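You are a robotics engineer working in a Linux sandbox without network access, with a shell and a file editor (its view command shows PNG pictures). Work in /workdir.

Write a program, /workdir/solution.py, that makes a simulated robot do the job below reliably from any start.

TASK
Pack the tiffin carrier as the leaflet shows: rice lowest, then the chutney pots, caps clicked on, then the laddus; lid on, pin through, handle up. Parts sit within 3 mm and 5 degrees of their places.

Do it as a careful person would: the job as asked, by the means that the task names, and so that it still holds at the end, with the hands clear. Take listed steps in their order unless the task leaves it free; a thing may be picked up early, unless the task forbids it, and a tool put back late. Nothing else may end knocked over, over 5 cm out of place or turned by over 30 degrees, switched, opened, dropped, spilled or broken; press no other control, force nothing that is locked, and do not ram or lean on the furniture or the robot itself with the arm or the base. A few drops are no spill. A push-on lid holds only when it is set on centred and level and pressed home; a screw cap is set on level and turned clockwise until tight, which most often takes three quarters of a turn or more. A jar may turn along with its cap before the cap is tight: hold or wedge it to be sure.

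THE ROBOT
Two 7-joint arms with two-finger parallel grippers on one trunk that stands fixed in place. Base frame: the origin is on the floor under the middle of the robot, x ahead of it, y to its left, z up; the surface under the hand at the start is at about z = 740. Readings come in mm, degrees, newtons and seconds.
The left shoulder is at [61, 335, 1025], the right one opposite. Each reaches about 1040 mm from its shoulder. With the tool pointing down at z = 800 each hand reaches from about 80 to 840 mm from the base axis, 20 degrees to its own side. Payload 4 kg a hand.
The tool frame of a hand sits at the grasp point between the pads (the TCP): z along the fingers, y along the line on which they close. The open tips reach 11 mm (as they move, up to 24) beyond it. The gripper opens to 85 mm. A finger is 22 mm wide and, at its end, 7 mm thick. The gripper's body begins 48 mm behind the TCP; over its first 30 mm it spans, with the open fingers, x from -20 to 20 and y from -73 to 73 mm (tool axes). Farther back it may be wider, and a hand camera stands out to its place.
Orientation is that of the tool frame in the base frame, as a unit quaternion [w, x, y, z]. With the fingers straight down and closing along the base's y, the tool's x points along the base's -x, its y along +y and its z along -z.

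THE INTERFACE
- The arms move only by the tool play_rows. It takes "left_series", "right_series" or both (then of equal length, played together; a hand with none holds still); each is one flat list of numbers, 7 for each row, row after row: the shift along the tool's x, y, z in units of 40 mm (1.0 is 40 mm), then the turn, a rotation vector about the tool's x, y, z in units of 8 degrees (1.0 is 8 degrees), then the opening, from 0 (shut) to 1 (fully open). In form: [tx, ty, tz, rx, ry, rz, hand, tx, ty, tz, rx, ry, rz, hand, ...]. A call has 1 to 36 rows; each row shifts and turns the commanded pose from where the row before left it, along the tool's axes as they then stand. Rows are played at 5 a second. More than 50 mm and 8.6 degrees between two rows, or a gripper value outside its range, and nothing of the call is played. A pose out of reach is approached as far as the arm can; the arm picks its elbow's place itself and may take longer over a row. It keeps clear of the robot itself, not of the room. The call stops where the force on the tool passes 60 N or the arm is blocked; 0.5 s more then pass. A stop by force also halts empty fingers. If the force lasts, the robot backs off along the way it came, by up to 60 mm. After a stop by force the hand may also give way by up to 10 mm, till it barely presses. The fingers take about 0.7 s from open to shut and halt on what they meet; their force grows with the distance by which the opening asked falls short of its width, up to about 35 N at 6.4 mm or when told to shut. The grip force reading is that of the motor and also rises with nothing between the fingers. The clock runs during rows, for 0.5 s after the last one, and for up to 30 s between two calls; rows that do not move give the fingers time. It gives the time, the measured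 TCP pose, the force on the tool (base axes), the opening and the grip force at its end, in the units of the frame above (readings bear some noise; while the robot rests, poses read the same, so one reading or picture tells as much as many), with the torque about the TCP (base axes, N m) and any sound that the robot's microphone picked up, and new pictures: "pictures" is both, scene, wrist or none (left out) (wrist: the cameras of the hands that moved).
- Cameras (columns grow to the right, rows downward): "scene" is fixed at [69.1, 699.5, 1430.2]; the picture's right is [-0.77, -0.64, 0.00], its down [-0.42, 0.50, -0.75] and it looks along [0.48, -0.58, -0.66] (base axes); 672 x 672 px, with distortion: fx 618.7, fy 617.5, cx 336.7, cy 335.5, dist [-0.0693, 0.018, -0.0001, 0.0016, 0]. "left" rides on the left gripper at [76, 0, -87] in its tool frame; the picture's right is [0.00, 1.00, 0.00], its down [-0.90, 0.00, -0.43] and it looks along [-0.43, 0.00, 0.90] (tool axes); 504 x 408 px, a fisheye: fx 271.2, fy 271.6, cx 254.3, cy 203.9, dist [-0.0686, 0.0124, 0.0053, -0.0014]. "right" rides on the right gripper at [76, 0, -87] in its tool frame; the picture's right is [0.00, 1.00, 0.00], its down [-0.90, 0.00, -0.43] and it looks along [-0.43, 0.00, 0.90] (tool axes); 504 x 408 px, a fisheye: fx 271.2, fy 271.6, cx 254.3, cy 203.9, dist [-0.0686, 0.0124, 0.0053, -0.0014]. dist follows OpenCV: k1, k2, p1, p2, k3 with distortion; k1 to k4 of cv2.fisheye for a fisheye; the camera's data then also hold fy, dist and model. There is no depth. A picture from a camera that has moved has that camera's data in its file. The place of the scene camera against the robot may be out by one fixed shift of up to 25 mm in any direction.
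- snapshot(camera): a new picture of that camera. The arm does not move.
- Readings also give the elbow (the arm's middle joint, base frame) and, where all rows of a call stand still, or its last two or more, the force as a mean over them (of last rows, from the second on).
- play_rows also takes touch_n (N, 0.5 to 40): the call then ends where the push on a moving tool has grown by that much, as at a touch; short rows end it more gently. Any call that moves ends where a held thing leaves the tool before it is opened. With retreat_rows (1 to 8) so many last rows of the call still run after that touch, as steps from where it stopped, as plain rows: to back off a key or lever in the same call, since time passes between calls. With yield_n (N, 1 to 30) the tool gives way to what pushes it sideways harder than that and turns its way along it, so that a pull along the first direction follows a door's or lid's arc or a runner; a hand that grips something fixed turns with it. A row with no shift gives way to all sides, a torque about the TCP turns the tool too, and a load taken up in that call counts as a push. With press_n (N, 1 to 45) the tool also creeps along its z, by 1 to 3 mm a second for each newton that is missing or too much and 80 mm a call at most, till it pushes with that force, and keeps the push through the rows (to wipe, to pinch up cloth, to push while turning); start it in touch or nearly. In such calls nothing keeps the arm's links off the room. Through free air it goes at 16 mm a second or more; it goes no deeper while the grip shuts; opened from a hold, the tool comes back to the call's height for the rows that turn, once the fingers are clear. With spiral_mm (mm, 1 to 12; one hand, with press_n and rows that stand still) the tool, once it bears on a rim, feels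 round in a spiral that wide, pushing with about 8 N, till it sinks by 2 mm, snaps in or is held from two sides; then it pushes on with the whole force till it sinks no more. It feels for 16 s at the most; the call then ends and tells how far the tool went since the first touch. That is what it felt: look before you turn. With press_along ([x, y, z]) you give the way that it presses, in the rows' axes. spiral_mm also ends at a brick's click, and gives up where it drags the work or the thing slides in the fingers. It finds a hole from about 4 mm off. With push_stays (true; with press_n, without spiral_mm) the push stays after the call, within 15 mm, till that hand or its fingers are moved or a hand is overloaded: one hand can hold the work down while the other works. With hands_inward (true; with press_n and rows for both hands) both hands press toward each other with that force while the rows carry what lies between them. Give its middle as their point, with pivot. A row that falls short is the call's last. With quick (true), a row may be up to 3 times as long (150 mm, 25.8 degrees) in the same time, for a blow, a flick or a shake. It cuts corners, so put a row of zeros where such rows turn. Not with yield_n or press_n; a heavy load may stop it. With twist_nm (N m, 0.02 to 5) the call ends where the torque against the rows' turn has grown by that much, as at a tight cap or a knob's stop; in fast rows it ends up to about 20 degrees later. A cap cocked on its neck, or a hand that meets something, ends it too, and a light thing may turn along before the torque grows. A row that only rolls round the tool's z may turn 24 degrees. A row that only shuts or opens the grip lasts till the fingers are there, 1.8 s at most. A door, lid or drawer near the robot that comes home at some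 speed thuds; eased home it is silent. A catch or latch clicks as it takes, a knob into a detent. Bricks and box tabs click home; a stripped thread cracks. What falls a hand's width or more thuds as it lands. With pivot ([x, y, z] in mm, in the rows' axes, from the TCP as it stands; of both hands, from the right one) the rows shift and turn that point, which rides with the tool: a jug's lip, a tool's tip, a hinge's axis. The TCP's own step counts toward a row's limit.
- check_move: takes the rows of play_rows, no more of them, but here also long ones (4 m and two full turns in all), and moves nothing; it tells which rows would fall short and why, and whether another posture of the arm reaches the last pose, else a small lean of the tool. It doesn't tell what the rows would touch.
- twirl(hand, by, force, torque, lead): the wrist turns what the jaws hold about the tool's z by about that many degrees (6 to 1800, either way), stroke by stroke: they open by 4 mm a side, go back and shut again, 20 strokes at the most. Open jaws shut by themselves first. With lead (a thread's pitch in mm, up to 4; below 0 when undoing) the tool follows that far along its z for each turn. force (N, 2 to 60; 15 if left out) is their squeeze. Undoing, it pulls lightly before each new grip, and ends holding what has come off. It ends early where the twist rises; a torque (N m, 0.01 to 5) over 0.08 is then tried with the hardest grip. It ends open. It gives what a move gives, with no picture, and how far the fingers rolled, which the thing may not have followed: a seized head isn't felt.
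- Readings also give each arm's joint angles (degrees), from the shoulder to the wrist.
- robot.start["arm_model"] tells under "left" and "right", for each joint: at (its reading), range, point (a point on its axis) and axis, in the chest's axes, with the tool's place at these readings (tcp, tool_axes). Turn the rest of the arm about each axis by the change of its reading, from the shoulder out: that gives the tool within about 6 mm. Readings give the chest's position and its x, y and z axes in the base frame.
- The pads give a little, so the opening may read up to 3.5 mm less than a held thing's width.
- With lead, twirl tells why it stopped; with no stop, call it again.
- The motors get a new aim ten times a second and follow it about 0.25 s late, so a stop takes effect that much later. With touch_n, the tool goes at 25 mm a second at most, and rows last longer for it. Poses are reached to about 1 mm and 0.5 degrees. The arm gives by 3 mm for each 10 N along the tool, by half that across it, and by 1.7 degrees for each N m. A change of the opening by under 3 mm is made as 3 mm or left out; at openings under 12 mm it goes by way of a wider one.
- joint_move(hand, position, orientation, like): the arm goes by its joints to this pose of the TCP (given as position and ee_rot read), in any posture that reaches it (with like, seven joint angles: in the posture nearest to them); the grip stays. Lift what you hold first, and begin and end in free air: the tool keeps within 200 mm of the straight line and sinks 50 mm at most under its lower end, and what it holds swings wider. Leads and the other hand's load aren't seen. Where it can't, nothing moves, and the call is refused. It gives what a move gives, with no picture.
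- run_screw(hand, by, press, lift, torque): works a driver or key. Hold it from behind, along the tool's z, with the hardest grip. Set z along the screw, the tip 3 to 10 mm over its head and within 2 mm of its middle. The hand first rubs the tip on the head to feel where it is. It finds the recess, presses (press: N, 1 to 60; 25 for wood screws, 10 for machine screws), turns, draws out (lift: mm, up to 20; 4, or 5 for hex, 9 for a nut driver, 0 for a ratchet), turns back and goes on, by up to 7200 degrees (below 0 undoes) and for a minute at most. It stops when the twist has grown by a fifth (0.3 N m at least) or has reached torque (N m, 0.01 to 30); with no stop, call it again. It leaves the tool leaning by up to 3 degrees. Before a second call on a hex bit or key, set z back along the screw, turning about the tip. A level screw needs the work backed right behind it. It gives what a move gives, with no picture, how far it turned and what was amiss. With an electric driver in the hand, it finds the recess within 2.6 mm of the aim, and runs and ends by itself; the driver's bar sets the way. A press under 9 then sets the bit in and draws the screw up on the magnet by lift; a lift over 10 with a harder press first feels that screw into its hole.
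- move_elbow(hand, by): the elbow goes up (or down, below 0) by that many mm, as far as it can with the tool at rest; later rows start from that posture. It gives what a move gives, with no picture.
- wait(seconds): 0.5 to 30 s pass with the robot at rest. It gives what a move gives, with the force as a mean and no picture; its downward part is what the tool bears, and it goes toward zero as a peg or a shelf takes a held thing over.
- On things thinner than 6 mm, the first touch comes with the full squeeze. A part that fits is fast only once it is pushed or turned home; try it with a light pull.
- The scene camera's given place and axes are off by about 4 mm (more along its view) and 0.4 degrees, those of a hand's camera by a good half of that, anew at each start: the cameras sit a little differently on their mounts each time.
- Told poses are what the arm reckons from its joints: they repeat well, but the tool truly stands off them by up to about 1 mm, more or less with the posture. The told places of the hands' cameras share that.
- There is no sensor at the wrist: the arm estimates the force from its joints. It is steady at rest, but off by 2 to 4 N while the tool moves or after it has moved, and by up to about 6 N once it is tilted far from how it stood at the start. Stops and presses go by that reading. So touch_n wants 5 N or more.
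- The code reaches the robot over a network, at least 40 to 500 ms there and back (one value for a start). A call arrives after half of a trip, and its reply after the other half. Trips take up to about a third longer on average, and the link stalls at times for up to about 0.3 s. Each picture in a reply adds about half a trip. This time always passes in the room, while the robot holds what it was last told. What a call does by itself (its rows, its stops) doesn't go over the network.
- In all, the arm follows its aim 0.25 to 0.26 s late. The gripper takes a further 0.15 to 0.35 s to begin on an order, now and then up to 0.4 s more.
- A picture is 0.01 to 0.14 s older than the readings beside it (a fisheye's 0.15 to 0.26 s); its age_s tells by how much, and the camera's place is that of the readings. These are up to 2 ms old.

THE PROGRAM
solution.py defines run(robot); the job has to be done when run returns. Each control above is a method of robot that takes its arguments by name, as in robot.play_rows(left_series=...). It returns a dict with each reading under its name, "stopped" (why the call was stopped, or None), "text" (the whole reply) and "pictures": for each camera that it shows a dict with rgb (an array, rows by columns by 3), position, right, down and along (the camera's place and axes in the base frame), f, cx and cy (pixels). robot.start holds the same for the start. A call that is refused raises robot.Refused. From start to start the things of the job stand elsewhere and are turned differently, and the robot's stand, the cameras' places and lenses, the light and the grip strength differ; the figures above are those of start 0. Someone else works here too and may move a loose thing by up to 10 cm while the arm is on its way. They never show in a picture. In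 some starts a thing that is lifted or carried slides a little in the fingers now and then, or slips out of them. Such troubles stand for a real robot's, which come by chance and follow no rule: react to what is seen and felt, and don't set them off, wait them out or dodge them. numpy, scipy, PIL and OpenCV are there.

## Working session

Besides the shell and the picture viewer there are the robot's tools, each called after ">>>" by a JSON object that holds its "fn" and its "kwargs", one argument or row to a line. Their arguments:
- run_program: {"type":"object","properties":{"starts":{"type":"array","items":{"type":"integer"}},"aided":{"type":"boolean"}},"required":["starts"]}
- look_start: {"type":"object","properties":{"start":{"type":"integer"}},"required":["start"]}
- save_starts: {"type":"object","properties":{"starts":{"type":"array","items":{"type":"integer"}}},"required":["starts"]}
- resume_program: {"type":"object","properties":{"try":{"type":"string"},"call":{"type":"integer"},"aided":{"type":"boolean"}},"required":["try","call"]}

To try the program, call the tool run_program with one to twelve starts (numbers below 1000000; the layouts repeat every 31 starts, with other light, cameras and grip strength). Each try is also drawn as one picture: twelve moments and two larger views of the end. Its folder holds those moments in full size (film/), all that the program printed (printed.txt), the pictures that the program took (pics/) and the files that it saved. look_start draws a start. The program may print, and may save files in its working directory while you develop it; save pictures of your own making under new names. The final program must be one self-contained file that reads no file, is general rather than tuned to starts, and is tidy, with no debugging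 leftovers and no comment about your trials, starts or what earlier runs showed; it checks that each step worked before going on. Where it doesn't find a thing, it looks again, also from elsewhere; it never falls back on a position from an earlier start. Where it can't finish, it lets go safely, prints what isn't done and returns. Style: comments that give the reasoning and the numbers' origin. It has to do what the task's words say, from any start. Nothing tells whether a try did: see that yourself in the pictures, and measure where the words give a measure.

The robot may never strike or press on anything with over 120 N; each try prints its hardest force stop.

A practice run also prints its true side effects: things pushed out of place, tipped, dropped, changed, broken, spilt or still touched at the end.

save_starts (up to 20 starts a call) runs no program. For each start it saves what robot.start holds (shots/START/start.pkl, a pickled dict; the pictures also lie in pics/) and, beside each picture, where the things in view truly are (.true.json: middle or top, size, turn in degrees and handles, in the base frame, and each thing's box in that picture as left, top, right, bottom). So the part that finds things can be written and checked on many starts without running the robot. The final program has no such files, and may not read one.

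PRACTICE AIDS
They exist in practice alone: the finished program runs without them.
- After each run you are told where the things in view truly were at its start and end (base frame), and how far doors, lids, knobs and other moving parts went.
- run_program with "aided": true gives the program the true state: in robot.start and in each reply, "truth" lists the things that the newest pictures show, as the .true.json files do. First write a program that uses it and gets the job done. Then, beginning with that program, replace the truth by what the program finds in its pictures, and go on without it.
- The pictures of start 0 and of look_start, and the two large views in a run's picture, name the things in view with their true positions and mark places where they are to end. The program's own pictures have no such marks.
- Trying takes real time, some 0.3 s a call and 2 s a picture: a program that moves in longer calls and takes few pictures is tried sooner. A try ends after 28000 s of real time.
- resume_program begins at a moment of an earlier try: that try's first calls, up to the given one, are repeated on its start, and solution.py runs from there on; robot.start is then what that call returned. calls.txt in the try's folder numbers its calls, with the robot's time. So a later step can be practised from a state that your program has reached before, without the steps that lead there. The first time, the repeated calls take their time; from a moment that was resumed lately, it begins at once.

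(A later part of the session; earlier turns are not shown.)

```bash
cd /workdir/dev; sed -n 1,370p s6.py
```

```text
# ---------------------------------------------------------------- carrying

# Where else the pin's tip may truly be, as mm (down, aside); a hole leaves it 2 mm of play. Its weight turns it down.
PIN_SEARCH = ((0, 0), (3, 0), (0, 2.5), (0, -2.5), (-3, 0), (6, 0), (3, 2.5), (3, -2.5), (9, 0))
SLIDES = np.arange(-20, 20.1, 0.5)  # things slide straight up or down in the fingers


class Carry:
    """One thing's way in one hand, from its stand to its place."""

    def __init__(self, scene, stand, low=False):
        self.scene, self.source, self.low = scene, stand, low
        self.arm, self.thing, self.hold = stand[:3]
        self.in_hand = None                # the thing's pose in tool axes, while it is held
        self.taken = self.first = None     # that pose as the fingers closed, and a picture of it
        self.slid = 0.0                    # how far it has slid since
        self.number = None                 # of the step that packs it
        self.aim = self.seen = None        # in frame axes: where it is to stand, and where it was last seen
        self.grasp = None                  # in frame axes: the tool's pose that holds it there, counted from its foot
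        self.left_at = None                # the tool's pose as it let go there, until that has gone into `grasp`

    @property
    def top(self):
        """The TCP's height for crossing the table."""
        if self.low and self.in_hand:
            return self.source.pose.out(self.hold.tool.p)[2] + LOW
        return self.scene.top(self.thing)

    def way_up(self, tool, slant=False):
        return self.arm.ascent(tool, slant, self.top)

    def rise(self, slant=False):
        self.arm.play(self.way_up(self.arm.pose, slant)[1:], still=2)

    def lower(self, way):
        """Goes down a way up, feeling for anything that has come into it."""
        for stop in way[::-1]:
            if self.arm.feel(stop, 5):
                raise Trouble(f"something is in the way of the {self.thing.name}")

    def sight(self, by):
        view, thing = self.arm.look(), self.thing
        if thing.in_view(view) and not thing.refit([view], by):
            raise Trouble(f"the {thing.name} is no longer where it was")
        return view

    def reach(self, action):
        """Brings the fingers down round the thing, acts and rises again.

        Someone may move it at any time, so it is looked at from the top, halfway and between the fingers.
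        """
        arm, thing, slant = self.arm, self.thing, self.source.slant
        thing.pose = self.source.pose

        def way():
            return self.way_up(thing.pose @ self.hold.tool, slant)

        arm.travel(way()[-1], opening=self.hold.opening)
        self.scene.check_around(thing, self.sight(10))
        try:
            arm.play(way()[:3:-1], still=2)
            self.sight(4)
            if isinstance(thing, Fallen):  # among other things, the fingers close where they come to a stop
                self.lower(way()[2:3])
                arm.feel(way()[0], 3)
            else:
                self.lower([way()[0], way()[2]] if slant else way()[:1])
            if not thing.still_there(arm.look()):
                raise Trouble(f"the {thing.name} is no longer where it was")
            action(self)
        finally:
            if self.in_hand is None:
                arm.pivot = np.zeros(3)
                if arm.opening != self.hold.opening:
                    arm.grip(self.hold.opening)
            self.rise(slant)

    def squeeze(self, lightly=False):
        arm, hold = self.arm, self.hold
        if self.thing.shape == "laddu":
            # 2.5 mm short of its width gives about 6 N. With less than that, the fingers chatter.
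            arm.grip(37.6)
            if arm.width < 39.9:
                asked = arm.width - 2.5
                arm.grip(44)  # the opening only follows changes of over 3 mm
                arm.grip(asked)
        else:
            # 2 mm short of a thing's width gives some 10 N, 4 mm 20 N and 7 mm the full 35 N.
            arm.grip(hold.width - (2 if lightly else 4 if self.thing.shape == "pot" else 7.5))
        if not self.grips() or arm.width > hold.width + 4:
            raise Trouble(f"the fingers missed the {self.thing.name}")

    def grips(self):
        """Whether something keeps the fingers from the opening asked.

        Free ones read up to 0.5 mm over it and, unless they are nearly shut, no force.
        """
        arm = self.arm
        return arm.width > arm.opening + 1.3 or arm.opening > 20 and arm.read("finger_force") > 1.5

    def close(self):
        seen, planned = self.arm.pose.inverse() @ self.thing.pose, self.hold.tool.inverse()
        self.squeeze()
        self.first = self.arm.look()
        # The jaws centre a thing along their closing line, and a tier's wall across it too; the rest is as it was seen.
        self.in_hand = self.taken = planned.moved((seen.p - planned.p) * (self.thing.shape != "tier", 0, 1))
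        self.arm.pivot = self.in_hand.out(PIN_TIP / 2 * X * (self.thing.shape == "pin"))

    def release(self):
        self.arm.grip(self.hold.release)
        self.in_hand, self.arm.pivot = None, np.zeros(3)

    def let_go(self):
        """Releases the thing at its place in the frame."""
        self.left_at = self.arm.pose
        self.release()

    def slide_marks(self, view):
        """How well a view shows the load at each of the SLIDES."""
        thing, moves = self.thing, np.array(shifts(1, *np.outer(SLIDES, Z)))
        found = [evidence(thing.outline, border, view.tool @ self.taken, [view], moves) for border in (None, thing.kind.border)]
        return gaussian_filter1d(sum(total / max(count, 1) for total, count in found), 2)

    def track(self, view):
        """Follows a slide once the load shows clearly at another height, and hardly at the present one.

        Only the change since the first picture counts, which leaves the camera's errors out.
        """
        first, now = self.slide_marks(self.first) * (np.abs(SLIDES) <= 4), self.slide_marks(view)
        slides = SLIDES - SLIDES[first.argmax()]
        if 0.6 * first.max() < now.max() and now[np.abs(slides - self.slid) <= 1].max() < 0.6 * now.max():
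            self.slid = slides[now.argmax()]
            self.in_hand = self.taken.moved(self.slid * Z @ view.tool.R)

    def look(self):
        """A picture past the load, whose pose in the fingers is checked first."""
        view, thing = self.arm.look(), self.thing
        if not self.grips():
            raise Slip(f"the {thing.name} has left the hand")
        if thing.is_round:
            self.track(view)
        thing.pose = view.tool @ self.in_hand
        return view.without(thing.hull()) if thing.is_round else view

    def head_end(self, view):
        """The last row of the picture that shows the held pin's red head."""
        column, row = np.int32(view.project(view.tool.out(self.taken.p)))
        red = view.tones[:row + 35, column - 12:column + 13] @ (1, 0.5, 0) > 0.62  # between red and wood
        return np.flatnonzero(red.mean(1) > 0.25).max(initial=0)

    def check_hold(self, view):
        """The fittings leave no room for a load that has slid far; it has to be taken anew."""
        if self.thing.shape == "pin":  # 9 rows are 4 mm of slide or 16 degrees of droop; highlights take up to 5
            slid = self.head_end(view) < self.head_end(self.first) - 8
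        else:
            slid = abs(self.slid) > 7
        if slid:
            raise Trouble(f"the {self.thing.name} has slid in the fingers")

    def set_down(self, goal, early):
        """Lowers the load until it bears. Returns whether that is no more than `early` mm above the goal."""
        arm = self.arm
        if self.thing.shape == "laddu":  # its light hold would slide before a touch is felt
            arm.feel(goal.moved(0.5 * Z), 3)
        elif not arm.feel(goal.moved(-20 * Z), 2):
            raise Trouble(f"the {self.thing.name} finds nothing to stand on")
        return arm.pose.p[2] - goal.p[2] < early

    def shift_to(self, goal):
        """Moves a load that stands in the frame by a few mm, just off its floor."""
        self.arm.move(self.arm.pose.moved(2 * Z), goal.moved(2 * Z), step=2, still=2)
        self.set_down(goal, 3)

    def turn_upright(self):
        """Between the strokes the fingers stay on either side of the thing, so that it can't roll off."""
        arm, thing = self.arm, self.thing
        arm.pivot = (tip_reach(self.hold.width) - PAD) * Z
        rolls = thing.shape == "cap" and thing.tilt == 180
        for start, end in strokes(self.source):
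            arm.move(arm.pose.moved(3 * Z), start.moved(3 * Z), start, step=6, still=2)
            self.squeeze(lightly=rolls)
            arm.move(start.moved(18 * Z), end.moved(18 * Z), end.moved(8 * Z), step=6, still=2)
            self.set_down(end, 0)
            if rolls:
                # On its rim a cap would topple back. It is rolled 40 degrees further, turning between the pads.
                return arm.move(arm.pose.moved(polar(-18, thing.yaw, -4)), step=3, still=2)
            arm.grip(self.hold.opening)

    def leave(self, stand):
        """Puts the load down on the table."""
        arm = self.arm

        def way():
            return self.way_up(stand.pose @ self.in_hand.inverse(), stand.slant)

        arm.travel(way()[-1], top=self.top)
        self.look()
        try:
            self.lower(way()[3:-1:3])
            self.look()
            if not self.set_down(way()[0], 22):
                raise Trouble(f"something is in the way of the {self.thing.name}")
            self.release()
            self.thing.pose = stand.pose
        finally:
            self.rise(stand.slant)

    def sight_frame(self, R):
        """Looks at the frame from above. Any load but the pin hides too much of it to tell its turn anew."""
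        arm, frame = self.arm, self.scene.frame
        arm.travel(arm.viewpoint(frame.pose.p, frame.pose.R @ R, self.top), top=self.top)
        view = self.look()
        if not (frame.fit([view], shifts(10, X, Y)) if self.thing.is_round else frame.refit([view], 14)):
            raise Trouble("the frame is no longer where it was")
        self.check_hold(view)
        return view

    def pack(self, fitting, pot=None):
        """Lowers the load to its place in the frame, a cap onto its pot."""
        arm, frame = self.arm, self.scene.frame
        place = Pose(at_height(pot.seen if pot else self.aim, self.aim[2]), fitting.place.R)

        def goal():
            return frame.pose @ place.moved(miss) @ self.in_hand.inverse()

        # A load that lands on a rim, 5 mm (a cap 7 mm) too high, is tried again a little to each side.
        for miss in (0 * X, *polar(1.5, heading(place.p) + np.array([180, 60, 300]))):
            view = self.sight_frame(place.R @ self.in_hand.R.T)
            seen = pot and frame.holds(pot.thing, place.p - CAP_SEAT * Z, view)
            if seen is not None:
                place = Pose(at_height(seen, place.p[2]), place.R)
            arm.move(goal().moved(fitting.entry), step=30, still=2)
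            try:
                self.lower([goal().moved(25 * Z)])
                self.check_hold(self.look())
                self.lower([goal().moved(10 * Z)])
                if self.set_down(goal(), 5 if pot else 3.2):
                    if pot:
                        self.click(frame.pose @ Pose(self.aim, place.R) @ self.in_hand.inverse())
                    return self.let_go()
            finally:
                self.rise()
        raise Trouble(f"the {self.thing.name} does not come to rest at its height")

    def inspect(self, frame, view):
        """Finds the packed thing in a view from above. Returns whether it is there."""
        seen = frame.holds(self.thing, self.aim if self.seen is None else at_height(self.seen, self.aim[2]), view)
        if seen is not None:
            self.seen = seen
            if self.left_at:
                self.grasp, self.left_at = (frame.pose.inverse() @ self.left_at).moved(-seen), None
        return seen is not None

    def nudge(self, frame):
        """Takes the packed thing again as it was left, and moves it to its aim."""
        arm = self.arm
        start = (frame.pose @ self.grasp.moved(self.seen)).lifted_to(TABLE + self.aim[2] + self.hold.tool.p[2])
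        arm.travel(arm.drawn_in(start.lifted_to(CRUISE)), opening=self.hold.release)
        arm.move(start.moved(max(TABLE + FRAME_TOP + 40 - start.p[2], 20) * Z))
        try:
            self.lower([start])
            self.squeeze()
            off = arm.pose.R @ (start.into(arm.pose.p) * (1, 0, 1))  # along the closing line, the jaws take that out
            self.shift_to(start.moved(flat(off + frame.pose.R @ (self.aim - self.seen))))
        finally:
            self.let_go()
            self.rise()

    def click(self, goal):
        """Presses the cap until it clicks. That drags the pot aside by some 3 mm, so it is then put at the goal."""
        arm, heard = self.arm, self.arm.rig.clicks
        # The arm gives twice as much along the tool as across it: this way of creeping pushes straight down.
        along, resting = unit((-Z @ arm.pose.R) * (0.5, 0.5, 1)), arm.read("force")[2]
        with suppress(Trouble):  # once it has clicked, the cap must be let go whatever happens
            for force in (12, 22, 30, 38, 45):
                if arm.rig.clicks == heard:
                    arm.play([], still=8, press_n=force, press_along=[float(v) for v in along])
            for _ in range(4):  # the arm's springing, 0.3 mm for each newton, is taken back the way it came
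                push = arm.read("force")[2] - resting
                if push > 3:
                    arm.move(arm.pose.moved(-(0.3 * push + 0.8) * arm.pose.R @ along), step=4, still=2)
            if arm.rig.clicks > heard:
                self.shift_to(goal)
        if arm.rig.clicks == heard:
            raise Trouble("the cap does not click")

    def thread(self, fitting):
        """Pushes the pin through both uprights."""
        arm, frame, place = self.arm, self.scene.frame, fitting.place

        def goal(tip, z=HOLE_Z):
            return frame.pose @ Pose((tip + PIN_TIP, 0, z), place.R) @ self.in_hand.inverse()

        def strain():
            view = self.look()
            self.check_hold(view)
            return np.array([arm.read("force") @ frame.pose.R[:, 0], frame.tipping(view)])

        def goes_to(tip, free):
            """A pin that misses a hole tips or shoves the carrier, with some 5 N and by a degree for each 3 mm."""
            now = arm.pose.out(self.in_hand.out(PIN_TIP * X))
            arm.move(arm.pose.moved(frame.pose.out((tip, 0, HOLE_Z)) - now), step=3, still=3)
            return np.all(strain() - free < (3, 2.3))

        def passes(hole):
            arm.move(goal(hole + 7), step=6, still=3)
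            free = strain()
            return goes_to(hole - 12, free) and goes_to(hole - 22, free)

        for down, aside in PIN_SEARCH:
            self.in_hand = self.taken
            self.sight_frame(place.R @ self.in_hand.R.T)
            # A pin that has drooped in the fingers is turned back by bearing its end on the upright's top.
            arm.travel(*self.way_up(goal(UPRIGHT_X - 30, FRAME_TOP + 1))[::-1], top=self.top)
            arm.move(*(goal(UPRIGHT_X + tip, FRAME_TOP + 10) for tip in (-30, 14)), goal(UPRIGHT_X + 14), step=10)
            self.in_hand = self.taken @ Pose(0 * X, turn((0, down, aside), np.degrees(1 / PIN_TIP)))
            try:
                if passes(UPRIGHT_X) and passes(-UPRIGHT_X):
                    arm.move(goal(place.p[0] - PIN_TIP), step=4, still=2)
                    self.let_go()
                    return arm.move(arm.pose.moved(-50 * arm.pose.R[:, 2]), step=15)
            finally:
                if self.in_hand is not None:
                    arm.move(goal(UPRIGHT_X + 14), step=8)
        raise Trouble("the pin does not find its holes")


# --------------------------------------------------------------------- job

# Bearing, distance, roll and lean of the views over the table; the rolled ones help to calibrate.
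SURVEY = ((22, 380, 0, -20), (22, 600, 0, -20), (-18, 600, 0, -20), (-18, 380, 0, -20), (0, 500, 100, 0), (0, 500, -100, 0))


class Job:
    def __init__(self, robot):
        self.rig = Rig(robot)
        self.arms = list(self.rig.arms)
        self.scene = self.carry = self.active = None
        self.packed = {}           # the carry of each step that is done, by the step's number
        self.offset = np.zeros(3)  # how far the top tier stands off the frame's middle
        self.surveys, self.setbacks, self.finished = 0, 0, False

    @property
    def todo(self):
        return [number for number in range(len(STEPS)) if number not in self.packed]

    def missing(self):
        return Counter(STEPS[number].name for number in self.todo) - Counter(thing.name for thing in self.scene.loose)

    def missing_small(self):
        return [name for name in self.missing() if name.split()[-1] in Fallen.SHAPES]

    def book(self, carry, done=True):
        """Counts a step as done, or as no longer done."""
        if done:
            self.packed[carry.number] = carry
        else:
            del self.packed[carry.number]
        self.scene.frame.stack(sum(c.thing.is_big for c in self.packed.values()), self.scene.frame.raised)

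    def uppermost(self):
        """The carries of the packed things that a hand can get at."""
        layer = {}
        for number, carry in sorted(self.packed.items()):
            # A tier or the lid hides all that came before, and the hand can't get at it under what comes after.
            layer = {slot: c for slot, c in layer.items() if not (c.thing.is_big or carry.thing.is_big)}
            layer[round(heading(STEPS[number].place))] = carry
        return list(layer.values())
```

```bash
cd /workdir/dev; sed -n 371,725p s6.py
```

```text
    def arm_near(self, p):
        return min(self.arms, key=lambda arm: apart(arm.shoulder, p))

    def use(self, arm):
        """Only one arm is over the table at a time; with None, neither is."""
        if self.active not in (None, arm):
            self.active.park()
        self.active = arm
        return arm

    def sweep(self, arm, stations, skew):
        views = []
        for bearing, far, roll, lean in stations:
            pose = arm.station((bearing + skew) * arm.side, far + 2 * skew, arm.cruise + 20, roll * arm.side, lean)
            self.use(arm).travel(arm.drawn_in(pose), opening=FULL_OPENING)
            views.append(arm.look())
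        return views

    def survey(self):
        """Finds what is left to pack, each time from other places. Returns what has moved since the last time."""
        wanted = Counter(["frame"] + [STEPS[number].name for number in self.todo])
        before, skew = self.scene, (0, 9, -9)[self.surveys % 3]
        self.surveys += 1
        self.use(None)
        views = {arm: self.sweep(arm, SURVEY, skew) for arm in self.arms[::-1]}
        table = TableMap(sum(views.values(), []))
        for arm in self.arms:
            outer = [(62, far, 0, -20) for far in (600, 380)
                     if table.on_table[table.cells(arm.station(62 * arm.side, far, 0).p)]]
            views[arm] += self.sweep(arm, outer, skew)
        if not before:  # an arm that sees too little of the table to calibrate on has no work there either
            errors = {arm: calibrate(views[arm]) for arm in self.arms}
            views = {arm: views[arm] for arm in self.arms if errors[arm] is not None}
        table = TableMap(sum(views.values(), []))
        known, stack = [], (0, FOLDED)
        if before:
            doubtful = [t for t in before.loose if isinstance(t, Fallen)] + [self.carry and self.carry.thing]
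            known = [t for t in (before.frame, *before.loose) if t not in doubtful and t.stays(table.views)]
            stack = before.frame.stacked, before.frame.raised
        things = find_things(table, wanted, known, *stack)
        if not any(thing.name == "frame" for thing in things):
            raise Trouble("the frame is not to be seen")
        self.arms = [arm for arm in self.arms if arm in views]
        self.scene = scene = Scene(table, things, self.arms, self.setbacks)
        if self.missing():
            scene.mark_odd_spots()
        table.forget_pictures()
        for arm in () if before else self.arms:
            # Views from close over free table tell the camera's shift from its turn.
            spots = islice(scene.free_poses(Thing("tier", standing(Z)), arm), 1)
            error = calibrate(views[arm] + [view for spot in spots for view in self.close_views(arm, spot.p)])
            arm.mount_error = errors[arm] if error is None else error
        self.use(None)
        return [thing for thing in scene.loose if before and thing not in known]

    def look_closely(self, names, p, reach=16):
        """Which of the small things lies near a place on the table, and how; None if none does."""
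        arm, spots = self.arm_near(p), self.scene.spots_around(p, reach)
        views = self.close_views(arm, p) or [self.use(arm).travel(arm.viewpoint(p, arm.pose.R)) or arm.look()]
        return next(filter(None, (examine(name, spots, views) for name in names if len(spots))), None)

    def follow(self, thing, reach=16):
        """Puts what a close look shows in the place of a small thing, and returns it. A fallen pot may be any."""
        self.scene.loose.remove(thing)
        names = sorted((name for name in KINDS if name.endswith(thing.shape)), key=lambda name: name != thing.name)
        found = self.look_closely(names, thing.pose.p, reach)
        self.scene.loose += filter(None, [found])
        return found

    def search_frame(self):
        """A missing small thing that lies in the top tier, else a packed one that has been knocked; or None."""
        scene, frame = self.scene, self.scene.frame
        layer = [carry for carry in self.uppermost() if carry.thing.shape in Fallen.SHAPES]
        if frame.stacked not in (1, 2, 3) or not (layer or self.missing_small()):
            return None
        arm = self.arm_near(frame.pose.p)
        views = [self.overview(arm)]
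        views += [arm.travel(arm.viewpoint(p, views[0].tool.R)) or arm.look() for p in frame.pose.out(polar(55, (90, 210, 330)))]
        scene.inside = [carry.thing for carry in layer if any(carry.inspect(frame, view) for view in views)]

        def find(name):
            rest = views
            for thing in scene.inside:
                if name.endswith(thing.shape):
                    rest = [view.without(thing.hull()) for view in rest]
            return examine(name, frame.spots_inside(), rest)

        stray = next(filter(None, map(find, self.missing_small())), None)
        for carry in layer:
            if not stray and carry.thing not in scene.inside and carry.thing.shape != "cap":
                self.book(carry, False)
                stray = find(carry.thing.name)
        return stray

    def find_stray(self):
        """Looks for a small thing that the survey has missed, in the frame and at odd spots. The clearest find counts."""
        best = self.search_frame()
        for p in self.scene.odd if self.missing_small() else ():
            if best is None or best.strength < 0.33:
                found = self.look_closely(self.missing_small(), p)
                best = max(filter(None, (best, found)), key=lambda thing: thing.strength, default=None)
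        if best:
            self.scene.loose.append(best)
            self.scene.odd = [p for p in self.scene.odd if self.missing() and apart(p, best.pose.p) > 40]

    def stand_up(self, thing):
        """Brings a fallen thing upright onto the table, looking after each move how it has come to lie."""
        scene, name = self.scene, thing.name
        for _ in range(6):
            if not isinstance(thing, Fallen):
                return
            stand = scene.turning_stand(thing, thing.pose)
            if stand:
                self.take(stand, Carry.turn_upright)
            if stand or self.shift_low(thing) or self.set_aside(thing):
                thing = self.follow(thing, 40)  # a cap falls over by 32 mm
            elif not thing.on_table:
                scene.give += 4
            elif not self.make_room(thing):
                break
        raise Trouble(f"the {name} can't be stood upright")

    def shift_low(self, thing):
        take = thing.on_table and self.scene.any_stand(thing)
        leave = take and self.scene.low_way(take)
        if leave:
            self.take(take, low=True).leave(leave)
        return bool(leave)

    def take_stock(self, moved):
        """After a setback: makes sure how things lie, and stands up on the table what has fallen."""
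        scene, last = self.scene, self.carry
        for thing in moved:
            if thing.shape in Fallen.SHAPES:
                self.follow(thing)
        for carry in self.packed.values():
            carry.left_at = None  # the frame may have been moved since
        if last and last.number is not None and last.thing.shape not in Fallen.SHAPES and last.thing.name in self.missing():
            self.book(last)  # it may have dropped into its place
        for carry in self.uppermost():
            if carry.thing.shape not in Fallen.SHAPES:
                self.confirm(carry)
        for _ in range(6):
            self.find_stray()
            fallen = [thing for thing in scene.loose if isinstance(thing, Fallen)]
            if not fallen:
                break
            self.stand_up(fallen[0])
        if self.missing() and self.setbacks < 2:  # later on, it may come to light as others are packed
            raise Trouble("not found: " + ", ".join(self.missing()))
        if self.packed:
            self.true_up(self.overview(self.uppermost()[-1].arm))

    def close_views(self, arm, point):
        """Views of a point of the table from 200 mm off, from as many as three sides."""
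        views, obstacles = [], self.scene.obstacles()
        for lean, yaw in product((0, 20, -40, -20), range(0, 360, 20)):
            R = pointing_down(yaw, lean)
            way = arm.ascent(Pose(at_height(point, TABLE) - 110 * R[:, 2], R))
            if len(views) < 3 and all(apart(way[0].out(arm.mount), view.camera.p) > 110 for view in views) \
                    and arm.ease(way[0]) > 1 and all(clearance(arm.balls(p, FULL_OPENING), obstacles) > 15 for p in way):
                self.use(arm).travel(*way[::-1], opening=FULL_OPENING)
                views.append(arm.look())
        return views

    def overview(self, arm, attempt=0):
        """A picture from above the frame, with an upright on either side and the fingers out of the way."""
        frame = self.scene.frame
        poses = [arm.viewpoint(frame.pose.p, pointing_down(frame.pose.yaw + yaw, lean))
                 for lean in (-20, -10, 0, 10) for yaw in (270, 90, 240, 300, 60, 120)]
        misses = [apart(pose.out(arm.mount), frame.pose.p) + 999 * (arm.ease(pose) < -1) for pose in poses]
        self.use(arm).travel(poses[np.argsort(np.maximum(misses, 30), kind="stable")[attempt]], opening=FULL_OPENING)
        view = arm.look()
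        if not self.todo:
            frame.find_handle(view)
        if not frame.refit([view], 6):
            raise Trouble("the frame is no longer where it was")
        return view

    def take(self, stand, action=Carry.close, low=False):
        self.use(stand.arm)
        self.carry = Carry(self.scene, stand, low)
        self.carry.reach(action)
        return self.carry

    def set_aside(self, thing, kept=(), then=None):
        way = self.scene.way_aside(thing, kept, then)
        if way:
            self.take(way[0]).leave(way[1])
        return bool(way)

    def make_room(self, thing):
        """Sets the nearest neighbour aside that stands within a hand's width of the thing."""
        around = np.array([(*thing.pose.p, thing.kind.radius + 90)])
        gaps = {t: clearance(around, [t.posts()]) for t in self.scene.loose if t is not thing}
        return any(self.set_aside(t, kept=[around]) for t in sorted(gaps, key=gaps.get) if gaps[t] < 0)

    def lay_pin_flat(self, pin):
        arm = self.use(self.arm_near(pin.pose.p))
        R = pointing_down(heading(arm.shoulder - pin.pose.p), -20)
        # Its height shows only in views from both sides.
        pin.locate([arm.travel(arm.viewpoint(pin.pose.out((80, side, 0)), R)) or arm.look() for side in (-110, 110, 0)])
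        if not (self.set_aside(pin, then=len(STEPS) - 1) or self.set_aside(pin)):
            raise Trouble("the pin can't be reached")

    def prepare(self):
        """Lays the pin flat, and puts the empty frame where the hands can work in it."""
        scene = self.scene
        if not self.packed and (not scene.suits(scene.frame.pose, 1.5) or scene.shuts_in(scene.frame.pose, scene.loose)):
            scene.goal = scene.frame_goal()
        for pin in [t for t in scene.loose if t.shape == "pin" and not t.is_flat]:
            self.lay_pin_flat(pin)
        while scene.goal:
            for thing in scene.in_the_way(scene.goal.p):
                if not self.set_aside(thing):
                    raise Trouble(f"the {thing.name} is in the way")
            take, leave = scene.frame_way(scene.goal)
            self.take(take).leave(leave)
            self.overview(take.arm)
            if abs(wrap(leave.pose.yaw - scene.goal.yaw)) < 1:
                scene.goal = None

    def plan(self, number):
        """A stand and a fitting for a step. A thing out of reach or hemmed in is first put elsewhere."""
        scene, name = self.scene, STEPS[number].name
        for _ in range(4):
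            things = [t for t in scene.loose if t.name == name and not isinstance(t, Fallen)]
            if not things:
                raise Trouble(f"no upright {name} is to be seen")
            things.sort(key=lambda t: apart(t.pose.p, scene.frame.pose.p), reverse=True)
            way = scene.direct_way(number, [(t, t.pose) for t in things])
            if way:
                return way
            if not (any(self.set_aside(t, then=number) for t in things) or self.make_room(things[0])):
                break
        raise Trouble(f"the {name} can't be brought to its place")

    def step(self, number):
        stand, fitting = self.plan(number)
        scene, thing = self.scene, stand.thing
        if thing.shape == "pin":
            self.overview(stand.arm)
        carry = self.take(stand)
        carry.number, carry.grasp = number, Pose(0 * Z, fitting.place.R) @ stand.hold.tool
        # The aim lies halfway between the leaflet's place in the frame and that in the tier below.
        carry.aim = fitting.place.p + self.offset / 2 * (thing.shape != "pin")
        if thing.shape == "pin":
            carry.thread(fitting)
        else:
            carry.pack(fitting, self.packed[number - len(POT_SLOTS)] if thing.shape == "cap" else None)
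        scene.loose.remove(thing)
        self.book(carry)
        view = self.confirm(carry)
        scene.fresh, self.setbacks, scene.setbacks = False, 0, 0
        self.true_up(view)

    def confirm(self, carry):
        """A view from above that shows a packed thing at its place. For a cap, its click is proof enough."""
        for attempt in range(3):
            view = self.overview(carry.arm, attempt)
            if carry.inspect(self.scene.frame, view) or attempt == 2 and carry.thing.shape == "cap":
                return view
        self.book(carry, False)
        raise Trouble(f"the {carry.thing.name} is not at its place")

    def true_up(self, view):
        """Nudges the uppermost things to their places; a hand that packs one may also have brushed the next."""
        frame = self.scene.frame

        def excess(carry):
            # A pot shifts again under its cap. Of the 3 mm allowed, over half is left for the picture's error.
            return apart(carry.seen, carry.aim) - {"pot": 2.5, "tier": 1, "lid": 1}.get(carry.thing.shape, 1.2)

        for nudges_left in range(4, -1, -1):
            worst = max((c for c in self.uppermost() if c.inspect(frame, view)), key=excess, default=None)
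            if worst and worst.thing.is_big:
                self.offset = flat(worst.seen)
            if not (worst and excess(worst) > 0 and nudges_left):
                return
            self.use(worst.arm)
            worst.nudge(frame)
            view = self.overview(worst.arm)

    def raise_handle(self):
        """Swings the handle up to its stop by its grip, until a picture shows it there."""
        frame = self.scene.frame
        arm, R = next(handle_ways(self.arms, frame.pose), (None, None))
        if arm is None:
            raise Trouble("the handle can't be reached")
        for each in self.arms:
            each.cruise = TABLE + HINGE_Z + HANDLE_REACH + 45
        for _ in range(4):
            self.overview(arm)
            if frame.raised > RAISED - 3:
                self.finished = True
                return self.use(None)
            arc = [handle_grasp(frame.pose, R, raised) for raised in np.arange(frame.raised, RAISED + 2.5, 2.5)]
            arm.travel(*arm.ascent(arc[0])[:2:-1], opening=30)
            try:
                if not arm.feel(arc[0], 5):
                    arm.grip(11.5)  # lightly, so that the grip can roll between the pads
                    arm.play(arc, still=2)
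            except Slip as slip:
                print(slip)
            finally:
                arm.grip(30)
                arm.move(arm.pose.moved(-20 * arm.pose.R[:, 2]), step=10)
        raise Trouble("the handle does not stay up")

    def put_down(self):
        """Frees the hand, on free table if there is any."""
        carry, scene = self.carry, self.scene
        if carry is None or carry.in_hand is None:
            return
        carry.low, kept = False, [np.array([(*scene.frame.pose.p, 250)])]  # the frame may have been moved by 100 mm
        for _ in range(4):
            if not carry.grips():
                break
            stand = carry.thing is not scene.frame and scene.free_stand(carry.arm, carry.thing, carry.hold, carry.arm, kept)
            try:
                return carry.leave(stand or carry.source)
            except Trouble as trouble:
                print(trouble)
                kept.append(np.array([(*(stand or carry.source).pose.p, 80)]))
        else:
            carry.arm.feel(carry.arm.pose.lifted_to(TABLE), 5)
        carry.release()

    def run(self):
        for arm in self.arms:
            arm.park()
        while not self.finished and self.setbacks < 10 and self.surveys < 50:
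            try:
                self.put_down()
                self.take_stock(self.survey())
                self.prepare()
                while self.todo:
                    self.step(self.todo[0])
                self.raise_handle()
            except Trouble as trouble:
                print(trouble)
                self.setbacks += not isinstance(trouble, Slip)  # slips come by chance, and are no fault of the way
        self.put_down()
        self.use(None)


def run(robot):
    job = Job(robot)
    try:
        job.run()
    except Trouble as trouble:
        print(trouble)
    if not job.finished:
        print("Not done:", ", ".join([STEPS[number].name for number in job.todo] + ["handle"]))
```

```bash
cd /workdir/dev; cat s4.py
```

```text
# ------------------------------------------------------------------ things
# All sizes were measured on the things, in pictures and by the fingers' opening.

FLOOR, PITCH = 2.6, 50.0   # the lowest tier's foot stands this high, each next one by PITCH higher
TIER_FLOOR = 6.4           # a tier's floor over its foot
CAP_SEAT = 22.0            # a clicked cap's foot over its pot's
FRAME_TOP, HOLE_Z, HINGE_Z, UPRIGHT_X = 207.0, 188.5, 200.5, 73.0
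HANDLE_REACH, FOLDED, RAISED = 99.7, -10.0, 90.0
PIN_TIP, PIN_HEAD, PIN_SLOPE = 195.5, 8.3, 1.55  # tip from the head's middle, head's radius, slope as it lies


def handle_line(degrees, raised):
    """Points of the handle's arch in frame axes, the handle raised from level by an angle."""
    x, y, _ = polar(1, np.asarray(degrees, float)).T
    return np.outer(79 * x, X) + np.outer(HANDLE_REACH * y ** 0.71, turn(X, raised) @ Y) + HINGE_Z * Z


def handle_outline(raised):
    wire = np.concatenate([np.arange(1, 10, 1.5), np.arange(11, 68, 3)])
    return np.vstack([rod(handle_line(wire, raised), 1.9), rod(handle_line(180 - wire, raised), 1.9),
                      rod(handle_line(np.arange(74, 107, 4), raised), 5.5)])


def hoop(radius, x, count, **shape):
    """A ring about the x axis."""
    return ring(radius, x, count, **shape)[:, (2, 0, 1, 5, 3, 4, 6, 7)]


def pin_outline():
    """The pin's origin is the middle of its head, its x towards the tip."""
    return np.vstack([rod(np.outer(np.linspace(-10, 10, 10), X), PIN_HEAD),
                      rod(np.outer(np.linspace(18, PIN_TIP - 4, 36), X), 2.4),
                      *(hoop(PIN_HEAD - 0.5, x, 24) for x in (-12.5, 12.5))])


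# `colour` fills the outline; `border` is the colour whose border the outline follows (None: any edge).
Kind = namedtuple("Kind", "count radius height outline colour border")
KINDS = {
    "frame": Kind(1, 71, 8, ring(71.7, 7.5, 96), None, None),
    "rice tier": Kind(1, 69, 55, ring(69.5, 54, 96), "rice", None),
    "lid": Kind(1, 69, 30, ring(69.6, 6.5, 96), None, None),
    "tier": Kind(2, 69, 55, ring(69.5, 54, 96), None, None),
    "laddu": Kind(4, 20.5, 40, ring(0, 22.3, 48, rounding=19.3), "orange", "orange"),
    "cap": Kind(3, 26.5, 11, ring(27, 11, 48, wall=10), "blue", "blue"),
    "red pot": Kind(1, 23, 30, ring(22.5, 29, 48), "red", "red"),
    "green pot": Kind(1, 23, 30, ring(22.5, 29, 48), "green", "green"),
    "white pot": Kind(1, 23, 30, ring(22.5, 29, 48), "grey", None),
    "pin": Kind(1, PIN_HEAD, PIN_HEAD, pin_outline(), "red", None),
}
GLOBE = np.vstack([polar(np.sqrt(1 - z * z), range(0, 360, 10), z) for z in np.arange(-0.95, 1, 0.1)])  # even in area
SURE = 0.25  # mean edge strength: a true outline has 0.4 to 0.65, a chance one under 0.2


class Thing:
    """A loose thing; its pose is that of the middle of its foot."""

    sure, is_round = SURE, True

    def __init__(self, name, pose):
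        self.name, self.kind, self.pose = name, KINDS[name], pose
        self.shape = name.split()[-1]
        self.outline, self.strength = self.kind.outline, 0.0

    @property
    def is_big(self):
        return self.kind.radius > 50

    def at(self, p, yaw):
        """Its pose as it rests at a place on the table."""
        return standing(p, yaw)

    def fit(self, views, freedoms):
        """Moves the thing to where the views show it. Returns whether they do."""
        pose, self.strength = fit_outline(self.outline, self.kind.border, self.pose, views, freedoms)
        if self.strength > self.sure:
            self.pose = pose
        return self.strength > self.sure

    def refit(self, views, by):
        return self.fit(views, shifts(by, X, Y))

    def stays(self, views):
        """Whether the views show it within 3 mm of where it was."""
        p = self.pose.p
        return self.refit(views, 4) and apart(p, self.pose.p) < 3

    def still_there(self, view):
        """Whether a poor view, as one in the hand's shade, shows the thing where it is thought to be."""
        strength = fit_outline(self.outline, self.kind.border, self.pose, [view], shifts(3, X, Y))[1]
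        return strength > 0.6 * self.sure or not self.in_view(view)

    def recheck(self, view):
        """Finds the thing where it has been put. Pots and laddus that are further off have to be packed anew."""
        return self.refit([view], 7) or self.shape not in ("pot", "laddu") and self.refit([view], 22)

    def in_view(self, view, share=0.3):
        return view.sample(view.shown, contour(self.outline, self.pose, view.camera.p)[0]).mean() > share

    def locate(self, views):
        """Finds the whole pose from a rough place."""
        return self.refit(views, 8)

    def posts(self):
        steps = {"laddu": ((27, 20.5), (35, 16), (40, 9)), "lid": ((13, 69), (30, 14))}
        return placed(self.pose, np.array([(0, 0, *step) for step in
                                           steps.get(self.name, [(self.kind.height, self.kind.radius)])]))

    def underside(self):
        """Balls, in the thing's own axes, that stand for it while it is carried."""
        return np.array([(*p, 0) for p in polar(self.kind.radius, np.arange(0, 360, 10))])

    def hull(self):
        """Points that enclose it."""
        foot = self.underside()[:, :3] * 1.05
        return self.pose.out(np.vstack([foot, foot + self.kind.height * Z]))

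    def best_of(self, poses, views):
        self.pose = max(poses, key=lambda pose: evidence(self.outline, None, pose, views, grain=2)[0][0])


class Fallen(Thing):
    """A small thing that is tipped, or that lies in the frame.

    Its pose is that of its middle; its top is tilted towards the yaw.
    """

    sure, is_round = 0.2, False  # steel on its side mirrors the table, and gives only 0.25
    # Radius, the middle's height over the foot, and the tilts at which it comes to rest on the table.
    SHAPES = {"pot": (22.5, 15, (0, 90, 180)), "cap": (26.5, 5.5, (0, 90, 180)), "laddu": (19.3, 22.3, (0, 71, 104, 135))}

    def __init__(self, name, p, yaw=0.0, tilt=0.0):
        super().__init__(name, Pose(p, turn(Z, yaw) @ turn(Y, tilt)))
        self.tilt, (radius, self.half, self.rests) = tilt, self.SHAPES[self.shape]
        cos, sin, _ = polar(1, tilt)
        if self.shape == "laddu":
            self.middle = max(self.half * cos + 12.4 * sin, radius)  # its height, on the cup's foot or on its side
            self.outline = np.vstack([ring(0, 0, 24, rounding=19.8), hoop(0, 0, 24, rounding=19.8)])
            self.body = 1.1 * radius * GLOBE[::3]
        else:
            self.middle, end = self.half * abs(cos) + radius * sin, self.half - 0.5
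            rims = np.vstack([ring(radius, end, 48), ring(radius - 0.5, -end, 48)])
            # Of a pot, the arcs on top show best; of a cap, the border of its blue.
            self.outline = np.vstack([
                rims[rims[:, 2] * cos > end / 2] if abs(cos) > 0.5 else rims[:0],
                ring(radius, end, 48, wall=2 * end) if self.shape == "cap" else rims[rims[:, 0] * sin < -0.4 * radius],
                rod(np.outer(np.linspace(-0.8, 0.8, int(0.7 * self.half)) * self.half, Z), radius)[:None if sin > 0.5 else 0]])
            self.body = rims[::2, :3]
        self.kind = self.kind._replace(radius=np.linalg.norm(self.body, axis=1).max(),
                                       border="blue" if self.shape == "cap" else None)

    @property
    def yaw(self):
        return heading(self.pose.R[:, 1]) - 90

    @property
    def on_table(self):
        return self.pose.p[2] - self.middle < TABLE + 6

    def at(self, p, yaw):
        return Pose(at_height(p, TABLE + self.middle), turn(Z, yaw) @ turn(Y, self.tilt))

    def refit(self, views, by):
        """It was found from several sides, which one view can't better. In a tier that may not show it at all."""
        return all(self.still_there(view) for view in views)

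    def in_view(self, view, share=0.3):
        return self.on_table and super().in_view(view, share)

    def posts(self):
        return np.array([(*self.pose.p + self.middle * Z, self.kind.radius)])

    def underside(self):
        """It may lie against a wall, which it can then be lifted along."""
        return np.column_stack([0.85 * self.body, np.zeros(len(self.body))])

    def hull(self):
        return self.pose.out(1.1 * self.body)

    def tint(self, views, colour, z):
        """How much of a colour the views show at a level across its axis."""
        return np.mean([v.sample(v.shares[colour], self.pose.out(polar(12, range(0, 360, 30), z))) for v in views] or 0)

    def credit(self, views):
        """A measure of how well the views show its top to be where its pose has it."""
        sides = {v: unit(self.pose.into(v.camera.p)) for v in views}
        if self.shape == "laddu":  # the ball is orange above its middle, the cup white below it
            points = self.pose.out(18 * GLOBE)
            return sum((GLOBE @ side - 0.3).clip(0) * v.sample(v.shown, points)
                       @ ((v.sample(v.tones, points)[:, 1] < -0.5) == (GLOBE[:, 2] > 0)) for v, side in sides.items())
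        if self.shape == "pot" and 60 < self.tilt < 120:  # its foot mirrors the table
            return sum(-end * self.tint([v for v in views if end * sides[v][2] > 0.2], "table", end * self.half)
                       for end in (-1, 1))
        # In a pot's top and in a cap's foot, a floor's far edge shows 9 mm in. Its
        # strength is over 0.12 and 0.38; from the other end it is under 0.05 and 0.18.
        end, doubt, radius = (-1, 0.28, 25) if self.shape == "cap" else (1, 0.08, 21)
        floor, found = ring(radius, end * (self.half - 9.3), 48), np.zeros(2)
        for v in (v for v in views if end * sides[v][2] > 0.2):
            total, count = evidence(floor[floor[:, :3] @ unit(flat(sides[v])) < -0.6 * radius], None, self.pose,
                                    [v], np.array(shifts(0.5 * end, *np.outer(range(-2, 4), self.pose.R[:, 2]))))
            found += total.max(), count
        return (found[0] - doubt * found[1]) / max(found[1], 1)

    def settled(self, yaw, tilt):
        """The thing at this place with its top tilted so; as it rests on the table, if it nearly does."""
        thing = Fallen(self.name, self.pose.p, yaw, min(self.rests, key=lambda rest: abs(rest - tilt)))
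        if thing.on_table and abs(thing.tilt - tilt) < 18:
            thing.pose = thing.at(self.pose.p, yaw)
        else:
            thing = Fallen(self.name, self.pose.p, yaw, tilt)
        thing.strength = self.strength
        return thing


def examine(name, spots, views):
    """A small thing, however it lies, that the views show resting on one of the spots; or None."""
    is_ball, rough = name == "laddu", []
    moves = np.hstack([spots - spots.mean(0), 0 * spots])

    def strengths(thing, *moves, **options):
        total, count = evidence(thing.outline, thing.kind.border, thing.pose, views, *moves, **options, hidden_too=True)
        return total / count

    ways = [(yaw, tilt) for tilt, step in ((0, 360), (22, 45), (45, 30), (68, 24), (90, 15)) for yaw in range(0, 360, step)]
    for way in ways[:1] if is_ball else ways:
        thing = Fallen(name, spots.mean(0), *way)
        thing.pose.p += thing.middle * Z
        found = strengths(thing, moves, grain=2)
        thing.pose.p += moves[found.argmax(), :3]
        rough.append((found.max(), thing))
    things = [thing for _, thing in sorted(rough, key=lambda r: -r[0])[:6]
              if thing.fit(views, shifts(5, X, Y, Z) + turns(12, X, Y) * (not is_ball))]
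    best = max(things, key=strengths, default=None)
    if best is None or strengths(best) < best.sure:
        return None
    tops = np.outer((1, -1), best.pose.R[:, 2])
    ways = product(range(0, 360, 10), best.rests) if is_ball else [(heading(top), angle_between(top, Z)) for top in tops]
    thing = max((best.settled(*way) for way in ways), key=lambda t: t.credit(views))
    if thing.tilt or not thing.on_table:
        return thing
    upright = Thing(name, standing(at_height(thing.pose.p, TABLE)))
    return upright if thing.tint(views, upright.kind.colour, 5) > 0.4 and upright.refit(views, 4) else None


class Frame(Thing):
    """The carrier's frame with what is stacked in it: up to three tiers, then the lid."""

    sure = 0.22  # of an upright's rounded edges only the outer side shows
    is_round = False

    def __init__(self, name, pose, stacked=0, raised=FOLDED):
        super().__init__(name, pose)
        self.stack(stacked, raised)

    def stack(self, stacked, raised=FOLDED):
        self.stacked, self.raised = stacked, raised
        top = KINDS[("frame", "tier", "tier", "tier", "lid")[stacked]]
        foot = FLOOR + PITCH * (stacked - 1) if stacked else 0
        self.rim, self.top = top.outline + np.eye(8)[2] * foot, foot + top.height
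        heights = np.linspace(max(self.top, 100), FRAME_TOP - 5, 8)
        sides = [edge(np.outer(heights, Z) + (x * UPRIGHT_X, y * 9.7, 0), np.tile(s * Z, (8, 1)), 1.6)
                 for x, y, s in product((-1, 1), repeat=3)]
        # A tier may stand 2 mm off the middle, so only the frame's own parts tell its pose.
        self.outline = np.vstack([handle_outline(raised), *sides, self.rim[:0 if stacked else None]])

    def refit(self, views, by):
        return self.fit(views, shifts(by, X, Y) + turns(0.8 * by, Z))

    def locate(self, views):
        middle = fit_outline(self.rim, None, self.pose, views, shifts(8, X, Y))[0].p
        self.best_of([standing(middle, yaw) for yaw in range(0, 360, 3)], views)
        return self.refit(views, 4)

    def holds(self, thing, place, view):
        """Where, in frame axes, a view from above shows a thing that is to stand near the place; or None."""
        thing.pose = self.pose @ standing(place, 180)
        if not (thing.in_view(view, 0.6) and thing.recheck(view)):
            return None
        if thing.shape == "lid" and view.sample(view.shares["orange"], thing.pose.out(polar(40, range(360)))).mean() > 0.2:
            return None  # the open tier's rim is like the lid's, but the laddus show in it
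        # Shade and mirror images at the tier's wall shift the outlines by up to 1 mm along the radius.
        scale = {"pot": 0.97, "cap": 0.98, "laddu": 1.015}.get(thing.shape, 1)
        return self.pose.into(thing.pose.p) * (scale, scale, 1)

    def spots_inside(self):
        """Where a small thing may rest in the top tier: on its floor, or on what is packed in it."""
        floor = FLOOR + PITCH * (self.stacked - 1) + TIER_FLOOR
        spots = np.vstack([level_grid((-56, -56), (56, 56), 4, floor + z).reshape(-1, 3) for z in range(0, 33, 8)])
        return self.pose.out(spots[np.linalg.norm(flat(spots), axis=1) < 58])

    def find_handle(self, view):
        angles = np.arange(FOLDED, RAISED + 10)
        strengths = [evidence(handle_outline(a), None, self.pose, [view], grain=1)[0][0] for a in angles]
        self.stack(self.stacked, angles[np.argmax(strengths)])

    def tipping(self, view):
        """The degrees by which the full carrier is tipped away from a camera on its +x side, going by its seams."""
        seams = np.vstack([rod(polar(69, np.arange(-75, 76, 5), z), 1.5) for z in np.arange(4) * PITCH + 6.6])
        x, y, _ = self.pose.R.T
        about_far_edge = (*np.cross(np.radians(9) * y, 71 * x), *9 * y)
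        pose, _ = fit_outline(seams, None, self.pose, [view], shifts(3, y) + [about_far_edge])
        return -turn_vector(pose.R @ self.pose.R.T) @ y

    def posts(self):
        """The top tier is an open ring, so the fingers may go into it."""
        arch = handle_line(np.arange(1, 180, 2.5), self.raised)
        thick = np.where(np.abs(arch[:, :1]) < 28, 5.5, 2)
        rows = [np.hstack([arch + thick * Z, thick]),
                [(x * UPRIGHT_X, y, FRAME_TOP, 1.6) for x in (-1, 1) for y in np.linspace(-9.5, 9.5, 7)],
                [(*point, 1.2) for point in polar(68, np.arange(0, 360, 3), self.rim[0, 2] + 1)]]
        if self.stacked == 4:
            rows.append([(0, 0, self.top, 14), (0, 0, self.top - 18, 62)])
        return placed(self.pose, np.vstack(rows))


class Pin(Thing):
    """The locking pin, which may lie flat or with one end up on something."""

    is_round = False

    @staticmethod
    def lying(p, yaw, slope=PIN_SLOPE, z=PIN_HEAD):
        return Pose(at_height(p, TABLE + z), turn(Z, yaw) @ turn(Y, slope))

    def at(self, p, yaw):
        return self.lying(p, yaw)

    @property
    def is_flat(self):
        return np.all(self.pose.out([0 * X, PIN_TIP * X])[:, 2] - TABLE < (PIN_HEAD + 3, 7))

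    def refit(self, views, by):
        return self.fit(views, shifts(by, X, Y) + turns(0.5 * by, Z))

    def recheck(self, view):
        """In the frame the shaft's edges don't tell how far in it is; the end of the head's red top does."""
        top = self.pose.out(level_grid((-24, -3), (8, 3), 0.25, PIN_HEAD - 1.5))  # it hangs 1.5 mm low in the holes
        red = view.sample(view.shares["red"], top).mean(1)
        end = np.argmax(red > red.max() / 2) * 0.25 - 24 - 1  # the head's dark edge takes 1 mm
        self.pose = self.pose.moved((end + 12.5) * self.pose.R[:, 0])
        return red.max() > 0.3 and self.still_there(view)

    def locate(self, views):
        self.best_of([self.lying(self.pose.p, yaw, s, 14) for yaw in range(0, 360, 2) for s in (3, -4)], views)
        for size in (8, 3):
            freedoms = shifts(size, X, Y, Z) + turns(size / 2, Z, self.pose.R[:, 1])
            self.pose = fit_outline(self.outline, None, self.pose, views, freedoms)[0]
        if self.is_flat:
            self.pose = self.lying(self.pose.p, self.pose.yaw)
        return self.refit(views, 3)

    def posts(self):
        line = self.pose.out(np.outer(np.arange(-6, PIN_TIP, 6), X))
        thick = np.where(np.arange(len(line))[:, None] < 3, PIN_HEAD + 1, 3)
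        return np.hstack([line + thick * Z, thick])

    def underside(self):
        return np.array([(x, 0, 0, PIN_HEAD if x < 12 else 2.5) for x in np.arange(-6, PIN_TIP, 6)])


class TableMap:
    """The table seen from above, put together from several views."""

    STEP = 3.0

    def __init__(self, views):
        self.views, self.levels = views, {}
        self.grid = level_grid((0, -1150), (1200, 900), self.STEP, TABLE)
        self.bare = self.level(0)["table"]
        self.on_table = np.zeros(self.bare.shape, np.uint8)
        cells = cv2.findNonZero(cv2.erode(np.uint8(self.bare > 0.5), self.disc(9)))
        if cells is None:
            raise Trouble("the table is not to be seen")
        cv2.fillConvexPoly(self.on_table, cv2.convexHull(cells), 1)

    def level(self, z):
        """For each colour, how surely each spot at a height has it. Slanting views count less."""
        z = 8 * round(z / 8)
        if z not in self.levels:
            points, total, weights = self.grid + z * Z, 0, 1e-3
            for v in self.views:
                pixels = v.project(points)
                weight = values(v.shown, pixels) * np.float32(unit(v.camera.p - points)[..., 2] - 0.45).clip(0)
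                total, weights = total + weight * [values(v.shares[c], pixels) for c in COLOURS], weights + weight
            self.levels[z] = dict(zip(COLOURS, total / weights))
        return self.levels[z]

    def forget_pictures(self):
        """Frees some 300 MB once all is found."""
        for view in self.views:
            view.edge_maps.clear()
        self.views, self.levels = [], {}

    def cells(self, points):
        """The map's index of each point."""
        steps = np.round((points[..., :2] - self.grid[0, 0, :2]) / self.STEP).astype(int)
        return tuple(np.clip(steps[..., i], 0, self.bare.shape[i] - 1) for i in (0, 1))

    def disc(self, outer, inner=-1.0):
        cells = int(outer / self.STEP)
        far = self.STEP * np.hypot(*np.mgrid[-cells:cells + 1, -cells:cells + 1])
        return np.uint8((far <= outer) & (far > inner))

    def mean(self, image, outer, inner=-1.0):
        kernel = self.disc(outer, inner)
        return cv2.filter2D(image, -1, kernel / kernel.sum())

    def spots(self, kind, z):
        """Places where a patch of the kind's size and colour lies at a height within bare table, best first."""
        share = self.level(z)
        inside = share[kind.colour] if kind.colour else 1 - share["table"]
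        around = 1 - inside if kind is KINDS["pin"] else share["table"]
        match = self.mean(inside, 0.85 * kind.radius) * self.mean(around, kind.radius + 12, kind.radius + 3) ** 2
        peaks = (match * self.on_table > 0.12) & (match == cv2.dilate(match, self.disc(kind.radius + 6)))
        return [(self.grid[peaks][i], match[peaks][i]) for i in np.argsort(-match[peaks])[:kind.count + 6]]

    def patch(self, image, least_width):
        """The cells of the largest patch on the table that is at least this wide, or None."""
        mask = cv2.morphologyEx(np.uint8(image * self.on_table > 0.6), cv2.MORPH_OPEN, np.ones([least_width // 3] * 2))
        count, labels, stats, _ = cv2.connectedComponentsWithStats(mask)
        return np.float32(self.grid[labels == 1 + stats[1:, 4].argmax()][:, :2]) if count > 1 else None

    def rest_posts(self, things):
        """The pin's rest: a board of 140 x 40 x 8 with notched blocks, 24 high, at its ends."""
        wood = sum(self.level(8)[colour] for colour in ("wood", "orange", "red"))
        for thing in things:
            if thing.shape != "pin":
                wood[np.linalg.norm(self.grid - thing.pose.p, axis=2) < thing.kind.radius + 8] = 0
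        cells = self.patch(cv2.morphologyEx(wood, cv2.MORPH_CLOSE, self.disc(9)), 21)  # the pin may lie across it
        if cells is None:
            return np.zeros((0, 4))
        middle, sides, angle = cv2.minAreaRect(cells)
        rest = standing((*middle, TABLE), angle + 90 * (sides[1] > sides[0]))
        return placed(rest, np.array([(x, y, 25 if abs(x) > 50 else 8, 7) for x in range(-64, 65, 8) for y in (-14, 0, 14)]))

    def leaflet_posts(self):
        """The leaflet: from its foot, the long side towards the robot, it rises at 61 degrees to 270 mm."""
        cells = self.patch(self.bare < 0.25, 45)
        if cells is None:
            return np.zeros((0, 4))
        corners = cv2.approxPolyDP(cv2.convexHull(cells), 6, True)[:, 0]
        a, b = min(zip(corners, np.roll(corners, 1, 0)),
                   key=lambda side: np.linalg.norm(side[0] + side[1]) / 2 - min(apart(*side), 350))
        leaflet = standing((*a, TABLE), heading(a - b) + 90)
        behind, along = ((cells - a) @ leaflet.R[:2, :2]).T
        foot = along[behind < 40]
        return placed(leaflet, np.array([(x, y, min(1.8 * x + 8, 275), 9) for x in range(6, 170, 12)
                                         for y in np.linspace(foot.min(), foot.max(), 36)]))


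def find_things(table, wanted, known, stacked, raised):
    """The wanted things (names with their counts) that the map's views show, the known ones among them."""
    found = list(known)
    for name, kind in KINDS.items():
        make, z = Thing, kind.outline[0, 2]
        if name == "frame":
            make = partial(Frame, stacked=stacked, raised=raised)
            z = make(name, standing(Z)).rim[0, 2]
        elif name == "pin":
            make, z = Pin, 16
        candidates = []
        for p, match in table.spots(kind, z) if wanted[name] > sum(t.name == name for t in known) else ():
            thing = make(name, standing(p))
            # The pin alone may lie over another thing, but its head can't be the red pot.
            if all(apart(p, other.pose.p) > other.kind.radius + thing.kind.radius - 10 for other in found) \
                    and thing.locate(table.views):
                candidates.append((thing.strength * match ** 0.5, thing))
        for _, thing in sorted(candidates, key=lambda c: -c[0]):
            same = [other for other in found if other.name == name]
            if len(same) < wanted[name] and all(apart(thing.pose.p, o.pose.p) > 30 for o in same):
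                found.append(thing)
    return found
```

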